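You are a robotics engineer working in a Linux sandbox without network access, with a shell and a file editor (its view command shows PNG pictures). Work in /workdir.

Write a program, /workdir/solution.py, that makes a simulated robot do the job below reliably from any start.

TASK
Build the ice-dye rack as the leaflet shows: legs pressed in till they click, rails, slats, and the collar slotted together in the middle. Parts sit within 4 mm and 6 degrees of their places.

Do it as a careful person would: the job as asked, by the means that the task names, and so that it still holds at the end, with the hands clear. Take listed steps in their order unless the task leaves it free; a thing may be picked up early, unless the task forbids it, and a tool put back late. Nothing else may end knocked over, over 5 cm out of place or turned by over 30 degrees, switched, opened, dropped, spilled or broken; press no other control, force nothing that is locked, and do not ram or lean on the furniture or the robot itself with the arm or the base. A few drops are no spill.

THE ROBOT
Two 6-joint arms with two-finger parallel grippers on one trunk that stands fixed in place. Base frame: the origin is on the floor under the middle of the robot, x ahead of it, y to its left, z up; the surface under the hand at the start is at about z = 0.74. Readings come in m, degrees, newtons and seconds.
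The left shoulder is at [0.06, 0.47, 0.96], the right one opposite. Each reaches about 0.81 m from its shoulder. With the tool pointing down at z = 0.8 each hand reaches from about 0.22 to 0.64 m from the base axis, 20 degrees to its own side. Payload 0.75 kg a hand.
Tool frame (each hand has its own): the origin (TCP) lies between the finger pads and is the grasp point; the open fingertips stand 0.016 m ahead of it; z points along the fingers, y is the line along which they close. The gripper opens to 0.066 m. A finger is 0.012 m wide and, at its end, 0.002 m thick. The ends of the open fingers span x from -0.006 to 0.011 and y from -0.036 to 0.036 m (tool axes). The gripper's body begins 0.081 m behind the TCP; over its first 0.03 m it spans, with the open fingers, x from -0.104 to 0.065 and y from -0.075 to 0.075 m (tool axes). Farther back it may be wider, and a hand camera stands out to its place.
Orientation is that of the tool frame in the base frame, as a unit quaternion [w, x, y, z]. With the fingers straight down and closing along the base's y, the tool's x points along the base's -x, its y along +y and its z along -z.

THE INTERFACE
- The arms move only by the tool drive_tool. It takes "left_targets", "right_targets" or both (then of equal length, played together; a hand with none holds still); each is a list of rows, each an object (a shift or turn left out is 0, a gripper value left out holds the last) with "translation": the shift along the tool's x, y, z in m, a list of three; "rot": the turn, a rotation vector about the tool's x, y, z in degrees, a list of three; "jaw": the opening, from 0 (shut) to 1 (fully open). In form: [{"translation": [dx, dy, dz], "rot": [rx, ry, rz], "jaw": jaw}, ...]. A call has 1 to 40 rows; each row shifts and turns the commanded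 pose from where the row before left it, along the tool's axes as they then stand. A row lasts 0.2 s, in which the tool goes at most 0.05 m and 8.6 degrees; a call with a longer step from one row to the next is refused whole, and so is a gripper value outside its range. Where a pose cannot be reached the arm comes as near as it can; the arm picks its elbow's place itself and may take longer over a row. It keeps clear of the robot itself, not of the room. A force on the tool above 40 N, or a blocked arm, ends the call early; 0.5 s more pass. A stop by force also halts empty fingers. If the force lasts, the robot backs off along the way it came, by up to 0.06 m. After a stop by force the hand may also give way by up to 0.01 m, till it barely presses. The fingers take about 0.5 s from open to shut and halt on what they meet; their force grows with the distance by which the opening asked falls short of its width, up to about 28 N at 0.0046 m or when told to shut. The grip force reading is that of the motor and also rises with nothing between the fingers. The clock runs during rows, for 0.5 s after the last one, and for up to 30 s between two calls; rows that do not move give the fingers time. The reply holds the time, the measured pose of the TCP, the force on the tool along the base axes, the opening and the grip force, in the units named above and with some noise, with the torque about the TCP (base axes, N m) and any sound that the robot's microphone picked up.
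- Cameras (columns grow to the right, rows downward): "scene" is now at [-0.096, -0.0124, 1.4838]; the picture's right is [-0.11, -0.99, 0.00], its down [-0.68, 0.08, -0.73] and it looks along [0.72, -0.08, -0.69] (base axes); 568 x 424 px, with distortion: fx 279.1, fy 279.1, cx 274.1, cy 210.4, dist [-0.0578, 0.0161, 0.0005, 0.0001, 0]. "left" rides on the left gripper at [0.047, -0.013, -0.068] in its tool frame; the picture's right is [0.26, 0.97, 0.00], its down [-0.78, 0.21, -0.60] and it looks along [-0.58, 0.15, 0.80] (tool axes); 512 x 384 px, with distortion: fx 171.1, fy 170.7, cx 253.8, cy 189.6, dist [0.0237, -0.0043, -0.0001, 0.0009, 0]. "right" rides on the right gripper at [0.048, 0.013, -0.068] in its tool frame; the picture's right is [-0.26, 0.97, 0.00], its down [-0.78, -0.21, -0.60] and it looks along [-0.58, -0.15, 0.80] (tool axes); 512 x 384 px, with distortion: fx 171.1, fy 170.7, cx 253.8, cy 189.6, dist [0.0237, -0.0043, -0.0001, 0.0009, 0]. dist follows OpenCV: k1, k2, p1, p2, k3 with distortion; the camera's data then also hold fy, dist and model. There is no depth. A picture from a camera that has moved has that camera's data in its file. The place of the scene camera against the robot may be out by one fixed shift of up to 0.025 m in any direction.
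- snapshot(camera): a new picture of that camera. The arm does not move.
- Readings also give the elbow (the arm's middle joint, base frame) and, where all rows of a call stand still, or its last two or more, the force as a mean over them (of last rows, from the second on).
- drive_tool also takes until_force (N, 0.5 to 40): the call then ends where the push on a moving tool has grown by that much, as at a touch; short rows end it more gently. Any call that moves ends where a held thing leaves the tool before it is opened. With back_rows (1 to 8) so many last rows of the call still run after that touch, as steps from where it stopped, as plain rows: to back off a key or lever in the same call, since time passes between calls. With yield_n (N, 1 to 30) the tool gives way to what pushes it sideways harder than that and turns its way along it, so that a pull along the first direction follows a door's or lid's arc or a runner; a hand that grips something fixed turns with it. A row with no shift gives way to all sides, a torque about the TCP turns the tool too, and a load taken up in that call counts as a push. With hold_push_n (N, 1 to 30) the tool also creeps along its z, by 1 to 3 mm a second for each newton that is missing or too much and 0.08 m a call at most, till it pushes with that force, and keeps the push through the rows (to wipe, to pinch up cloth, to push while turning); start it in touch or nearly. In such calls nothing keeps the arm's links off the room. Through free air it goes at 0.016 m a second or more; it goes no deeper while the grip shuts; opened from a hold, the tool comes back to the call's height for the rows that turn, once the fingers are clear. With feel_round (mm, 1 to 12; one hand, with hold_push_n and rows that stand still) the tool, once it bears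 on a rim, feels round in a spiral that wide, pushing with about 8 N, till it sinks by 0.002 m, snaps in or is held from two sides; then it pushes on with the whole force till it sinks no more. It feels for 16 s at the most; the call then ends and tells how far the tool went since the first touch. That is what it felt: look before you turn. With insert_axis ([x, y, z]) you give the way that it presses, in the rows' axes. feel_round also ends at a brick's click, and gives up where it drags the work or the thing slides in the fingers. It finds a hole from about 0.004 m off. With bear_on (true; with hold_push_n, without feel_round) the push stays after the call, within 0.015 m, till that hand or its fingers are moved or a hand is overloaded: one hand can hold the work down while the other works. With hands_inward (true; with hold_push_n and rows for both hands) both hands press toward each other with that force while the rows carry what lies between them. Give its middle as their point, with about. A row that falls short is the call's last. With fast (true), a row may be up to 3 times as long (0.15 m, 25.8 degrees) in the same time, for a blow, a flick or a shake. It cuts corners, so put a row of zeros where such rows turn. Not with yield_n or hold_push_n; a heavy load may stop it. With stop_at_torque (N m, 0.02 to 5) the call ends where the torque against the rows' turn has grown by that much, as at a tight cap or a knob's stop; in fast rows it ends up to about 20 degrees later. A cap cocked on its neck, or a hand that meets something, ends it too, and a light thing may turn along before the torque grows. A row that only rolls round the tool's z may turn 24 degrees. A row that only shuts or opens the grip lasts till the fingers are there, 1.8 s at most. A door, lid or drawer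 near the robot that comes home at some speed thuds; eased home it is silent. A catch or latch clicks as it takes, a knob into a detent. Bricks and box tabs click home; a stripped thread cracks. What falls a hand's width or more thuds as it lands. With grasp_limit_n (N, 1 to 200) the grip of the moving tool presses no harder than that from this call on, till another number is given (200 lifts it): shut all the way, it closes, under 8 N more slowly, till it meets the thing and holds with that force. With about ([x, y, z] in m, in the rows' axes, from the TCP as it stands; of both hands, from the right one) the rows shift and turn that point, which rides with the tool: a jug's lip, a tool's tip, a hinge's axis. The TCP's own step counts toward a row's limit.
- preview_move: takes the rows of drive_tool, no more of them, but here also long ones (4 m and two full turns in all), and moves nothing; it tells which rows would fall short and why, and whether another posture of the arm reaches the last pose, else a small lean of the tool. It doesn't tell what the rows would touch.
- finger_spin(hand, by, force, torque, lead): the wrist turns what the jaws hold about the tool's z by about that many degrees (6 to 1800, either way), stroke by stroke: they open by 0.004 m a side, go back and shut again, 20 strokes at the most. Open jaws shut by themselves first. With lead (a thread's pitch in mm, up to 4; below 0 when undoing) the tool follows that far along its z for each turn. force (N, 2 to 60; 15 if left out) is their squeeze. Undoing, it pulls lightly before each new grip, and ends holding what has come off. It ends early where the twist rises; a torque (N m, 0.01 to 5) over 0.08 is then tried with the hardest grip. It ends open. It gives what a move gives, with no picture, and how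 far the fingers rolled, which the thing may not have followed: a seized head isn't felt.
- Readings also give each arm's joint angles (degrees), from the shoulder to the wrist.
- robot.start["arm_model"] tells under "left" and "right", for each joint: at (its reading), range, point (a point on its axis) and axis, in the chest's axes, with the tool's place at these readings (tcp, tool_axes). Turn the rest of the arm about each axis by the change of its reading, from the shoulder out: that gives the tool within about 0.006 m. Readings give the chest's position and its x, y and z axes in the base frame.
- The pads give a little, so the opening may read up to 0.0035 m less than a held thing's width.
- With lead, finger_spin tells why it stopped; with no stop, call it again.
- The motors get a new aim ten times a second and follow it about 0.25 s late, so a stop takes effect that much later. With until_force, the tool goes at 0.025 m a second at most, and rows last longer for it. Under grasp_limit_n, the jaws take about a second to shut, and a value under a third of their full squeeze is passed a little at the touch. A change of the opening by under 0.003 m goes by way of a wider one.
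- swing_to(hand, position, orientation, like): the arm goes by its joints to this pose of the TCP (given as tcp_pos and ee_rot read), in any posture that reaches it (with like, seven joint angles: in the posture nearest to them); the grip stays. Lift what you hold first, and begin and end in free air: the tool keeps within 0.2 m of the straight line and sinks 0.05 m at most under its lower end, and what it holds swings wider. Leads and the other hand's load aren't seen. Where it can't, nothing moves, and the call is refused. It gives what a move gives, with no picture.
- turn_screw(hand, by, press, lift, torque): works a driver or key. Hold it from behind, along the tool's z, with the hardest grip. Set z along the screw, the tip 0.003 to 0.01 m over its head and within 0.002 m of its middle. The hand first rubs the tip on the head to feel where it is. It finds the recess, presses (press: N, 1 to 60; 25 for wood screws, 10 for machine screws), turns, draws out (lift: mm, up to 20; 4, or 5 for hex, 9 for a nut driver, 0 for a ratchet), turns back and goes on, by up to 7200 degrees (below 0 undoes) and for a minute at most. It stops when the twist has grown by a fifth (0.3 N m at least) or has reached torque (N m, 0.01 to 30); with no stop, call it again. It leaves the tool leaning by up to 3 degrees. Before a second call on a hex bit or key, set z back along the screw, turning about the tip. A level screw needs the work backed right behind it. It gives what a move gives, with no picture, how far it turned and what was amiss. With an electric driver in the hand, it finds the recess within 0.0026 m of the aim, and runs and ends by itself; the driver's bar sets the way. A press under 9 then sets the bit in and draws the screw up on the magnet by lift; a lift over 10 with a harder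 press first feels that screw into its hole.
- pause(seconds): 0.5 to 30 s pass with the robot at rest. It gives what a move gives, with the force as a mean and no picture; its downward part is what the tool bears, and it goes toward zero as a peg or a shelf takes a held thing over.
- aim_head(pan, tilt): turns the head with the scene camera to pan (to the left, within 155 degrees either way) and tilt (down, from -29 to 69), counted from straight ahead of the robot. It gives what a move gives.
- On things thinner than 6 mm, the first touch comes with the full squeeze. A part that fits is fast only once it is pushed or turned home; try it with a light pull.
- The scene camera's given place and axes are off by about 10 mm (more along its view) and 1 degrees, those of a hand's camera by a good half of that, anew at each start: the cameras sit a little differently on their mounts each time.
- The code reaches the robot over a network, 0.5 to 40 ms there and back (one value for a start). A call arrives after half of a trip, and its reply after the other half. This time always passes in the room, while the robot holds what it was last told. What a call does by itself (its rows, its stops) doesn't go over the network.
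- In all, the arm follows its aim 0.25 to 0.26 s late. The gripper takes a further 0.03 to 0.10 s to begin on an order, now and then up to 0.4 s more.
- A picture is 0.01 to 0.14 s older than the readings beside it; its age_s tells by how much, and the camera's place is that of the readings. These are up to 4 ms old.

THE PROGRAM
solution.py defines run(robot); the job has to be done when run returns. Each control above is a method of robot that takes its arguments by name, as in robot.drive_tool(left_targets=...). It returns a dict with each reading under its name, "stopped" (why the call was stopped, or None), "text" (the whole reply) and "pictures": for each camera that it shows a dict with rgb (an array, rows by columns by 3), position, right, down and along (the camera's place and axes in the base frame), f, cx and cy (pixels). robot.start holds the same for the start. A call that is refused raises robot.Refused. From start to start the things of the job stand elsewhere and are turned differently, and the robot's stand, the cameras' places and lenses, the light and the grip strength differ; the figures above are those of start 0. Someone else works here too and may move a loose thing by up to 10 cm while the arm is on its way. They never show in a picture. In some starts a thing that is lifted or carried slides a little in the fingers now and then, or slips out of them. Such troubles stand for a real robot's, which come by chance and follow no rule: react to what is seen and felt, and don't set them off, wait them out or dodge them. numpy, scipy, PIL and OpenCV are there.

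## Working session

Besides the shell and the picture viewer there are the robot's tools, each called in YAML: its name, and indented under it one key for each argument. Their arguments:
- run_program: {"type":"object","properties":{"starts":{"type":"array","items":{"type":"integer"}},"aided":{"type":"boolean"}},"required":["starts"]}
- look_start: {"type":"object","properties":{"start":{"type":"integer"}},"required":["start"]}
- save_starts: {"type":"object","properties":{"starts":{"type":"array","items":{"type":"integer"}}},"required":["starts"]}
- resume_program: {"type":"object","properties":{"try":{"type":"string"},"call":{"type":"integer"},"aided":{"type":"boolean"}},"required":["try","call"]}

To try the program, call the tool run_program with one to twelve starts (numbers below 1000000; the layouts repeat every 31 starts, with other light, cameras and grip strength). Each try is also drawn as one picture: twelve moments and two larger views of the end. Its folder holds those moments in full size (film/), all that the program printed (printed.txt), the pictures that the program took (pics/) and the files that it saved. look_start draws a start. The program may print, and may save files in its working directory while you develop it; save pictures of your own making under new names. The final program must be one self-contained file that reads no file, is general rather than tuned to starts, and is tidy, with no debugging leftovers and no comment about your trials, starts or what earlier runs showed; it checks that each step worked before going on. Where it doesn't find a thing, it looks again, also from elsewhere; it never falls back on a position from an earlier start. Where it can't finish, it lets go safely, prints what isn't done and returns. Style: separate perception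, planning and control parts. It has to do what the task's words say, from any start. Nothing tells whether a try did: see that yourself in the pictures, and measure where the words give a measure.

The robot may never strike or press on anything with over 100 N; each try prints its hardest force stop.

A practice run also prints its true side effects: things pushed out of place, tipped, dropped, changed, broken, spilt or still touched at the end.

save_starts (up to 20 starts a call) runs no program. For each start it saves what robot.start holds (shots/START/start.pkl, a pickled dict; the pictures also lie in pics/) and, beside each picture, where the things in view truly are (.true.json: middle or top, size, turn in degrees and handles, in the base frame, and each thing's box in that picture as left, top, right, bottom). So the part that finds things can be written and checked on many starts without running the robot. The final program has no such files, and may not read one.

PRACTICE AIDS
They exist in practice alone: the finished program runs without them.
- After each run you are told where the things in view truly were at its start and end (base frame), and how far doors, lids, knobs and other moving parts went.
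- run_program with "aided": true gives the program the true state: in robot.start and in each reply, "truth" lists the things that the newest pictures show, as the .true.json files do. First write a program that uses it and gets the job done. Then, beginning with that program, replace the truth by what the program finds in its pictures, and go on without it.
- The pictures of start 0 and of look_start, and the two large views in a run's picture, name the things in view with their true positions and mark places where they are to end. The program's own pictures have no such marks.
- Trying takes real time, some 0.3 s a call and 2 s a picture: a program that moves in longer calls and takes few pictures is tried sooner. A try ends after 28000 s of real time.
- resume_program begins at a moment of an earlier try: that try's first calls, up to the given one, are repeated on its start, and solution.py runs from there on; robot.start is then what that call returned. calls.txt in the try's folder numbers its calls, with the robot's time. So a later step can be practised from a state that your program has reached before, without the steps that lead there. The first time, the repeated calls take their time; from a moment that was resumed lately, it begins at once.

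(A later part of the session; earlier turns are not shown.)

View /workdir/tmp/a.png

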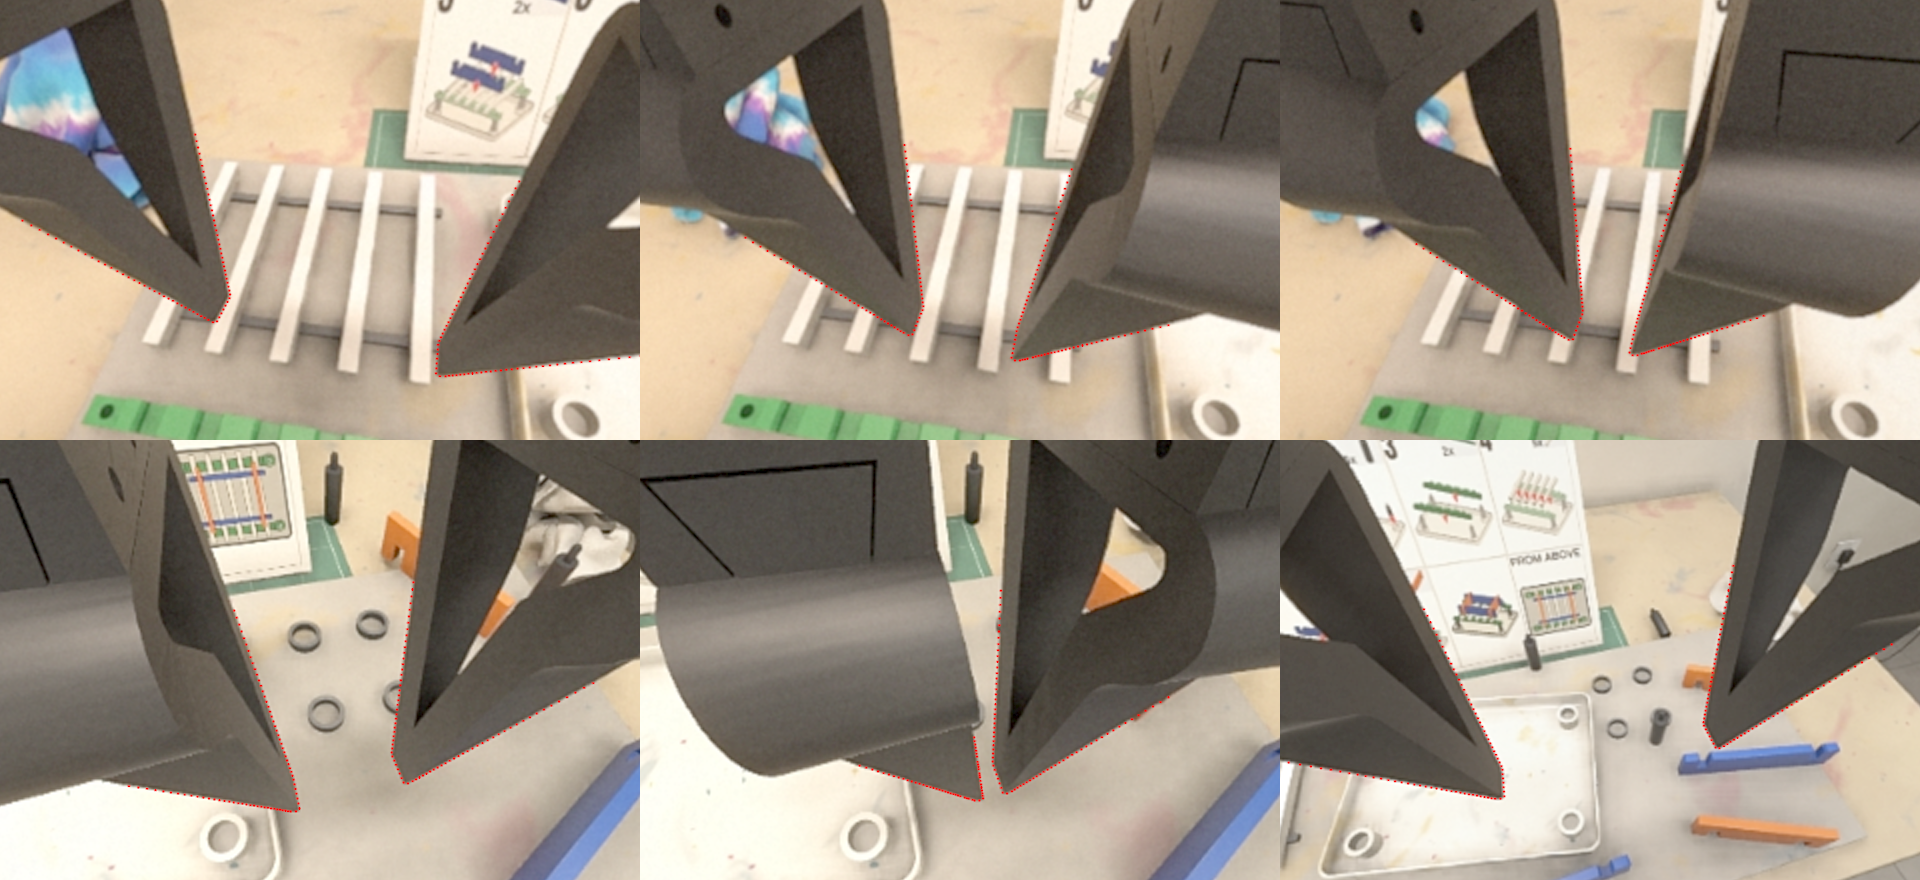

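```bash
cd /workdir && ls -la . src tmp runs && wc -l src/*.py
```

```text
.:
total 40
drwxr-xr-x  8 agent agent 4096 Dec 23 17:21 .
drwxr-xr-x 22 root  root  4096 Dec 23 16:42 ..
drwxr-xr-x  2 agent agent 4096 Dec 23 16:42 pics
drwxr-xr-x  9 agent agent 4096 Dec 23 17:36 runs
drwxr-xr-x 33 agent agent 4096 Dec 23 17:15 shots
-rw-r--r--  1 agent agent 3356 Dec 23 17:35 solution.py
drwxr-xr-x  2 agent agent 4096 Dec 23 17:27 src
drwxr-xr-x  3 agent agent 4096 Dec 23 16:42 start0
drwxr-xr-x  2 agent agent 4096 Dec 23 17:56 tmp

runs:
total 36
drwxr-xr-x 9 agent agent 4096 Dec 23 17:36 .
drwxr-xr-x 8 agent agent 4096 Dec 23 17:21 ..
drwxr-xr-x 3 agent agent 4096 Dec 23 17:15 003_start1
drwxr-xr-x 4 agent agent 4096 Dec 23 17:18 004_start1
drwxr-xr-x 4 agent agent 4096 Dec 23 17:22 005_start13
drwxr-xr-x 4 agent agent 4096 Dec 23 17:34 006_start3
drwxr-xr-x 4 agent agent 4096 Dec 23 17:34 006_start4
drwxr-xr-x 4 agent agent 4096 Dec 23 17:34 006_start9
drwxr-xr-x 4 agent agent 4096 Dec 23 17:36 007_start9

src:
total 44
drwxr-xr-x 2 agent agent  4096 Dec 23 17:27 .
drwxr-xr-x 8 agent agent  4096 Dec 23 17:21 ..
-rw-r--r-- 1 agent agent  2588 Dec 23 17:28 a_geom.py
-rw-r--r-- 1 agent agent  9954 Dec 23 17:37 b_shapes.py
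-rw-r--r-- 1 agent agent  2980 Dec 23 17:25 c_kin.py
-rw-r--r-- 1 agent agent 12032 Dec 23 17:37 d_view.py
-rw-r--r-- 1 agent agent  3100 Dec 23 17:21 xlib.py

tmp:
total 14264
drwxr-xr-x 2 agent agent    4096 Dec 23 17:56 .
drwxr-xr-x 8 agent agent    4096 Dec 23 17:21 ..
-rw-r--r-- 1 agent agent 2112870 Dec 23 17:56 a.png
-rw-r--r-- 1 agent agent    5467 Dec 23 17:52 ba.py
-rw-r--r-- 1 agent agent    8336 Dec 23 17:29 ba13.pkl
-rw-r--r-- 1 agent agent     538 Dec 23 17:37 ba2.py
-rw-r--r-- 1 agent agent   10112 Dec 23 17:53 ba_005_start13.pkl
-rw-r--r-- 1 agent agent   16808 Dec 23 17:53 ba_006_start3.pkl
-rw-r--r-- 1 agent agent   16808 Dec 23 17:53 ba_006_start4.pkl
-rw-r--r-- 1 agent agent   16808 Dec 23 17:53 ba_006_start9.pkl
-rw-r--r-- 1 agent agent     407 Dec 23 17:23 crop.py
-rw-r--r-- 1 agent agent    2146 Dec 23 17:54 em.py
-rw-r--r-- 1 agent agent    1764 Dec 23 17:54 em2.py
-rw-r--r-- 1 agent agent   11118 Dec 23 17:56 fing.pkl
-rw-r--r-- 1 agent agent    4353 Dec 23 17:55 fing.py
-rw-r--r-- 1 agent agent     654 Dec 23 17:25 j.py
-rw-r--r-- 1 agent agent     830 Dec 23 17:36 j2.py
-rw-r--r-- 1 agent agent     754 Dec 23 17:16 mont.py
-rw-r--r-- 1 agent agent 3785555 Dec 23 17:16 mont0.png
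-rw-r--r-- 1 agent agent 3888825 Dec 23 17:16 mont1.png
-rw-r--r-- 1 agent agent 2233340 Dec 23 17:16 mont2.png
-rw-r--r-- 1 agent agent    1041 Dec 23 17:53 o1
-rw-r--r-- 1 agent agent    1046 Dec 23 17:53 o2
-rw-r--r-- 1 agent agent    1986 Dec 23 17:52 off.py
-rw-r--r-- 1 agent agent 1177030 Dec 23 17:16 s0.png
-rw-r--r-- 1 agent agent 1171086 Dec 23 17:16 s1.png
-rw-r--r-- 1 agent agent     830 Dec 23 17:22 sheet.py
-rw-r--r-- 1 agent agent     684 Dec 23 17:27 t1.py
-rw-r--r-- 1 agent agent     878 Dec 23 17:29 t2.py
-rw-r--r-- 1 agent agent     638 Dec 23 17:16 table.py
-rw-r--r-- 1 agent agent   42823 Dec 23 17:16 table.txt
  107 src/a_geom.py
  177 src/b_shapes.py
   65 src/c_kin.py
  228 src/d_view.py
   50 src/xlib.py
  627 total
```

```bash
cd /workdir && cat src/a_geom.py src/b_shapes.py src/c_kin.py
```

```text
"""Builds the ice-dye rack: legs into the pan, rails, slats, and the slotted collar.

Sections: geometry and part models, arm kinematics, perception, planning, control, the job.
Lengths are in metres, angles in radians, poses are 4x4 matrices.
"""
import copy
import itertools
import math

import cv2
import numpy as np
from scipy.spatial import ConvexHull
from scipy.spatial.transform import Rotation

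cv2.setNumThreads(1)

# ======================================================================================
# Geometry
# ======================================================================================
MM = 0.001
DEG = math.pi / 180
EX, EY, EZ = np.eye(3)


def unit(v):
    v = np.asarray(v, float)
    return v / (np.linalg.norm(v, axis=-1, keepdims=True) + 1e-12)


def norm(v):
    return float(np.linalg.norm(v))


def cross(a, b):
    a, b = np.asarray(a), np.asarray(b)
    return np.stack([a[..., 1] * b[..., 2] - a[..., 2] * b[..., 1],
                     a[..., 2] * b[..., 0] - a[..., 0] * b[..., 2],
                     a[..., 0] * b[..., 1] - a[..., 1] * b[..., 0]], -1)


def skew(v):
    return np.array([[0, -v[2], v[1]], [v[2], 0, -v[0]], [-v[1], v[0], 0.0]])


def rot(vector):
    """Rotation matrix of a rotation vector."""
    return cv2.Rodrigues(np.array(vector, float))[0]


def rotvec(R):
    return Rotation.from_matrix(R).as_rotvec()


def turn_between(a, b):
    """The smallest rotation that takes direction a to direction b."""
    axis = cross(a, b)
    return rot(unit(axis) * math.atan2(norm(axis), float(np.dot(a, b))))


def angle_between(a, b):
    return math.atan2(norm(cross(a, b)), float(np.dot(a, b)))


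def wrap(angle):
    return (angle + math.pi) % (2 * math.pi) - math.pi


def pose(p=(0, 0, 0), R=None):
    T = np.eye(4)
    T[:3, 3] = p
    if R is not None:
        T[:3, :3] = R
    return T


def flat_pose(x, y, z, yaw):
    return pose((x, y, z), rot(EZ * yaw))


def inv(T):
    return pose(-T[:3, :3].T @ T[:3, 3], T[:3, :3].T)


def apply(T, points):
    return np.asarray(points) @ T[:3, :3].T + T[:3, 3]


def shifted(T, d):
    return pose(T[:3, 3] + d, T[:3, :3])


def nudged(T, d):
    """T shifted by d[:3] and turned about its own origin by d[3:], both in the parent's axes."""
    return pose(T[:3, 3] + d[:3], rot(d[3:]) @ T[:3, :3])


def difference(A, B):
    """The nudge that takes pose B to pose A."""
    return np.r_[A[:3, 3] - B[:3, 3], rotvec(A[:3, :3] @ B[:3, :3].T)]


def blend(A, B, share):
    return nudged(A, difference(B, A) * share)


def yaw_of(T):
    return math.atan2(T[1, 0], T[0, 0])


# ======================================================================================
# Part models: sharp edges to find in pictures, convex solids for hiding and for collisions
# ======================================================================================
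class Shape:
    """A part in its own frame: origin in the middle of its box, x along it, z up as built."""
    SPACING = 1.5 * MM

    def __init__(self, colour, size):
        self.colour = colour
        self.half = np.array(size) * MM / 2
        self.samples, self.tubes, self.hulls = [], [], []

    def line(self, a, b, n1, n2, w1, w2, convex=True, weight=1.0):
        """An edge between faces with normals n1, n2, which extend from it by the vectors w1, w2."""
        a, b = np.array(a) * MM, np.array(b) * MM
        count = max(1, round(norm(b - a) / self.SPACING))
        for share in (np.arange(count) + 0.5) / count:
            self.samples.append(np.r_[a + (b - a) * share, (b - a) / count, n1, n2,
                                      np.array(w1) * MM, np.array(w2) * MM, convex, weight])

    def circle(self, centre, radius, face1, face2, convex=True, weight=1.0):
        """A round edge about z; each face is (radial and axial normal, radial and axial extent)."""
        count = max(16, round(2 * math.pi * radius * MM / self.SPACING * 1.5))
        for angle in np.arange(count) * 2 * math.pi / count:
            out = np.array([math.cos(angle), math.sin(angle), 0])
            n1, w1, n2, w2 = [out * r + EZ * z for r, z in np.reshape(face1 + face2, (4, 2))]
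            self.samples.append(np.r_[(np.array(centre) + out * radius) * MM,
                                      cross(EZ, out) * 2 * math.pi * radius * MM / count,
                                      unit(n1), unit(n2), w1 * MM, w2 * MM, convex, weight])

    def prism(self, profile, width):
        """The edges of a counter-clockwise (x, z) profile drawn out along y."""
        points = np.array([(x, 0, z) for x, z in profile], float)
        sides = np.roll(points, -1, 0) - points
        normals = unit(cross(EY, sides))
        for i, (a, side, n) in enumerate(zip(points, sides, normals)):
            for y in (EY, -EY):
                self.line(a + y * width / 2, a + side + y * width / 2, y, n, -n * 9, -y * width)
            self.line(a - EY * width / 2, a + EY * width / 2, normals[i - 1], n, -sides[i - 1], side,
                      convex=side @ normals[i - 1] < 0)

    def slab(self, profile, width):
        self.hulls.append(np.array([(x, y, z) for x, z in profile for y in (-width / 2, width / 2)]) * MM)

    def box(self, low, high):
        self.hulls.append(np.array(list(itertools.product(*zip(low, high)))) * MM)

    def tube(self, x, y, z0, r0, z1, r1):
        self.tubes.append(np.array([x, y, z0, r0, z1, r1]) * MM)
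        angles = np.arange(10) * math.pi / 5
        self.hulls.append(np.array([(x + r * math.cos(a), y + r * math.sin(a), z)
                                    for z, r in ((z0, r0), (z1, r1)) for a in angles]) * MM)

    def finish(self):
        table = np.array(self.samples).reshape(-1, 20)
        self.point, self.along, self.n1, self.n2, self.w1, self.w2 = np.split(table[:, :18], 6, axis=1)
        self.convex, self.weight = table[:, 18] > 0, table[:, 19]
        self.corners = np.array(list(itertools.product((-1, 1), repeat=3))) * self.half
        planes = [np.unique(ConvexHull(h).equations.round(5), axis=0) for h in self.hulls]
        most = max(len(p) for p in planes)
        self.planes = np.array([np.vstack([p] + [p[:1]] * (most - len(p))) for p in planes])
        return self

    def clearance(self, points):
        """Roughly the distance of points (own frame) from the part; negative inside."""
        return (self.planes[..., :3] @ points.T + self.planes[..., 3:]).max(1).min(0)

    def hides(self, eye, points, grow=-0.4 * MM):
        """Which points (own frame) the part covers when seen from eye."""
        start = (self.planes[..., :3] @ eye + self.planes[..., 3] - grow)[..., None]
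        rate = self.planes[..., :3] @ (points - eye).T
        t = -start / np.where(np.abs(rate) < 1e-9, 1e-9, rate)
        enter = np.maximum(np.where(rate < 0, t, 0).max(1), 0)
        return (enter < np.where(rate >= 0, t, 1).min(1).clip(None, 1)).any(0)

    def outline(self, eye):
        """Edge samples that face the eye: point, step along, step inward, is-silhouette, weight, face extents."""
        sight = eye - self.point
        front1, front2 = (sight * self.n1).sum(1) > 0, (sight * self.n2).sum(1) > 0
        keep = np.where(self.convex, front1 | front2, front1 & front2)
        near = np.where(front1[:, None], self.w1, self.w2)
        far = np.where(front1[:, None], self.w2, self.w1)
        inward = np.where((front1 != front2)[:, None], -(self.n1 + self.n2), near)
        rows = [np.c_[self.point, self.along, unit(inward), front1 != front2, self.weight, near, far][keep]]
        for x, y, z0, r0, z1, r1 in self.tubes:
            offset = eye[:2] - (x, y)
            slope = (r1 - r0) / (z1 - z0)
            cosine = (r0 + slope * (eye[2] - z0)) / max(norm(offset), 1e-6)
            if abs(cosine) > 0.9:
                continue
            count = max(2, round((z1 - z0) / self.SPACING))
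            share = ((np.arange(count) + 0.5) / count)[:, None]
            for side in (-1, 1):
                angle = math.atan2(offset[1], offset[0]) + side * math.acos(cosine)
                out = np.array([math.cos(angle), math.sin(angle), 0])
                a, b = np.array([x, y, z0]) + out * r0, np.array([x, y, z1]) + out * r1
                rest = np.r_[(b - a) / count, -out, 1, 1, -out * 2 * r0, -out * 2 * r0]
                rows.append(np.c_[a + (b - a) * share, np.tile(rest, (count, 1))])
        return np.vstack(rows)


def tooth(x0, x1, z0, z1, chamfer):
    """A chamfered tooth's profile from its right foot to its left foot."""
    return [(x1, z0), (x1, z1 - chamfer), (x1 - chamfer, z1), (x0 + chamfer, z1), (x0, z1 - chamfer), (x0, z0)]


def make_rail(hole=105.0, bore=4.4, base=14.0, pitch=36.0, notch=12.8, last=13.6, chamfer=2.2):
    shape = Shape('green', (236, 18, 22))
    floor = base - 11
    spans = [(2 * pitch + notch / 2, 2 * pitch + notch / 2 + last)]
    spans += [(k * pitch + notch / 2, (k + 1) * pitch - notch / 2) for k in (1, 0)]
    spans += [(-b, -a) for a, b in reversed(spans)]
    teeth = [tooth(a, b, floor, 11, chamfer) for a, b in spans]
    shape.prism([(-118, -11), (118, -11), (118, floor)] + sum(teeth, []) + [(-118, floor)], 18)
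    shape.box((-118, -9, -11), (118, 9, floor))
    for profile in teeth:
        shape.slab([(x, z - 2 * (z == floor)) for x, z in profile], 18)
    for x in (-hole, hole):
        shape.circle((x, 0, floor), bore, (0, 1, 4, 0), (-1, 0, 0, -base))
        shape.circle((x, 0, -11), bore, (0, -1, 4, 0), (-1, 0, 0, base))
    return shape.finish()


def make_wall(colour, length, slot_at, slots_up, slot=11.2, depth=20.3, chamfer=2.2):
    shape = Shape(colour, (length, 10, 40))
    end, floor, up = length / 2, 20 - depth, 1 if slots_up else -1
    spans = [(slot_at + slot / 2, end), (slot / 2 - slot_at, slot_at - slot / 2), (-end, -slot_at - slot / 2)]
    teeth = [tooth(a, b, floor, 20, chamfer) for a, b in spans]
    shape.prism([(x * up, z * up) for x, z in [(-end, -20), (end, -20)] + sum(teeth, [])[1:-1]], 10)
    shape.slab([(x, z * up) for x in (-end, end) for z in (-20, floor)], 10)
    for profile in teeth:
        shape.slab([(x, (z - 2 * (z == floor)) * up) for x, z in profile], 10)
    return shape.finish()


def make_slat():
    shape = Shape('white', (180, 12, 12))
    shape.prism([(-90, -6), (90, -6), (90, 6), (-90, 6)], 12)
    shape.box((-90, -6, -6), (90, 6, 6))
    return shape.finish()


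def make_leg(body=53.0, peg=3.9, taper=2.0, tip=2.8, radius=9.0, foot=7.0, bevel=2.0):
    shape = Shape('dark', (18, 18, 65))
    low, shoulder, top = -32.5, body - 32.5, 32.5
    shape.tube(0, 0, low, foot, low + bevel, radius)
    shape.tube(0, 0, low + bevel, radius, shoulder, radius)
    shape.tube(0, 0, shoulder, peg, top - taper, peg)
    shape.tube(0, 0, top - taper, peg, top, tip)
    foot_cone, tip_cone = (bevel, foot - radius), (taper, peg - tip)
    shape.circle((0, 0, low), foot, (0, -1, -foot, 0), foot_cone + (radius - foot, bevel))
    shape.circle((0, 0, low + bevel), radius, (1, 0, 0, 40), foot_cone + (foot - radius, -bevel))
    shape.circle((0, 0, shoulder), radius, (0, 1, peg - radius, 0), (1, 0, 0, -40))
    shape.circle((0, 0, top - taper), peg, (1, 0, 0, -10), tip_cone + (tip - peg, taper))
    shape.circle((0, 0, top), tip, (0, 1, -2 * tip, 0), tip_cone + (peg - tip, -taper))
    return shape.finish()


def make_pan(sx=105.0, sy=68.0, outer=13.5, inner=9.25, top=22.4, floor=3.0, rim=24.0, wall=2.4,
             hx=134.7, hy=99.7, corner=16.0):
    shape = Shape('pan', (270, 200, 24))
    top, floor, rim = top - 12, floor - 12, rim - 12
    for x, y in itertools.product((-sx, sx), (-sy, sy)):
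        shape.tube(x, y, floor, outer, top, outer)
        shape.circle((x, y, top), outer, (0, 1, inner - outer, 0), (1, 0, 0, floor - top))
        shape.circle((x, y, top), inner, (0, 1, outer - inner, 0), (-1, 0, 0, floor - top))
    for out, reach, run, span in ((EX, hx, EY, hy), (-EX, hx, EY, hy), (EY, hy, EX, hx), (-EY, hy, EX, hx)):
        a, b = out * reach - run * (span - corner), out * reach + run * (span - corner)
        drop = EZ * (-12 - rim)
        shape.line(a + EZ * rim, b + EZ * rim, EZ, out, -out * wall, drop, weight=0.3)
        shape.line(a + EZ * rim - out * wall, b + EZ * rim - out * wall, EZ, -out, out * wall, drop, weight=0.3)
        shape.line(a - EZ * 12, b - EZ * 12, -EZ, out, -out * 20, -drop, weight=0.1)
        shape.box(a - run * corner * 0.7 - EZ * 12, b + run * corner * 0.7 - out * wall + EZ * rim)
    shape.box((4 - hx, 4 - hy, -12), (hx - 4, hy - 4, floor))
    return shape.finish()


# ======================================================================================
# Arm kinematics
# ======================================================================================
HANDS = ('left', 'right')
TOOL_DOWN = np.diag([-1.0, 1.0, -1.0])


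class Kinematics:
    """One arm: waist, shoulder, elbow, forearm roll, wrist pitch, wrist roll.

    Both arms use the same signs: waist about +z, pitches positive away from the vertical.
    """
    UPPER_LEAN = 11.23 * DEG

    def __init__(self, start, hand):
        model = start['arm_model'][hand]
        points = np.array(model['point'])
        self.shoulder = np.array(start['chest position']) + points[1] @ np.array(start['chest axes'])
        self.upper = norm(points[3] - points[1])
        self.fore = norm(points[5] - points[3])
        self.hand = norm(np.array(model['tcp']) - points[5])
        self.limits = np.array(model['range'])[[0, 1, 3, 4, 5, 6]] * DEG

    def chain(self, q):
        """The tool pose, and each joint's axis and a point on it."""
        R1 = rot(EZ * q[0])
        side = R1[:, 1]
        elbow = self.shoulder + self.upper * (rot(side * (q[1] + self.UPPER_LEAN)) @ EZ)
        R3 = rot(side * (q[1] + q[2])) @ R1
        wrist = elbow + self.fore * R3[:, 2]
        R4 = R3 @ rot(EZ * q[3])
        R5 = R4 @ rot(EY * q[4])
        tool = pose(wrist + self.hand * R5[:, 2], R5 @ rot(EZ * q[5]))
        axes = np.array([EZ, side, side, R3[:, 2], R4[:, 1], R5[:, 2]])
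        return tool, axes, np.array([self.shoulder, self.shoulder, elbow, wrist, wrist, wrist])

    def forward(self, q):
        return self.chain(q)[0]

    def jacobian(self, q):
        tool, axes, points = self.chain(q)
        return np.vstack([cross(axes, tool[:3, 3] - points).T, axes.T])

    def stretch(self, T):
        """Distance from the shoulder to the wrist; works on stacks of poses too."""
        return np.linalg.norm(T[..., :3, 3] - self.hand * T[..., :3, 2] - self.shoulder, axis=-1)

    def inverse(self, T):
        """Joint angles with the elbow up and the wrist bent down; a pose out of reach stretches the arm."""
        w = T[:3, 3] - self.hand * T[:3, 2] - self.shoulder
        waist = math.atan2(w[1], w[0])
        d = min(norm(w), self.upper + self.fore - 1e-6)
        bend = math.acos(np.clip((d * d - self.upper ** 2 - self.fore ** 2) / (2 * self.upper * self.fore), -1, 1))
        lean = math.atan2(math.hypot(w[0], w[1]), w[2]) - math.atan2(
            self.fore * math.sin(bend), self.upper + self.fore * math.cos(bend))
        M = rot(-EY * (lean + bend)) @ rot(-EZ * waist) @ T[:3, :3]
        return np.array([waist, lean - self.UPPER_LEAN, bend + self.UPPER_LEAN, math.atan2(M[1, 2], M[0, 2]),
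                         math.acos(np.clip(M[2, 2], -1, 1)), math.atan2(M[2, 1], -M[2, 0])])


def read_pose(reading, hand):
    w, x, y, z = reading[hand + '_ee_rot']
    return pose(reading[hand + '_tcp_pos'], Rotation.from_quat([x, y, z, w]).as_matrix())
```

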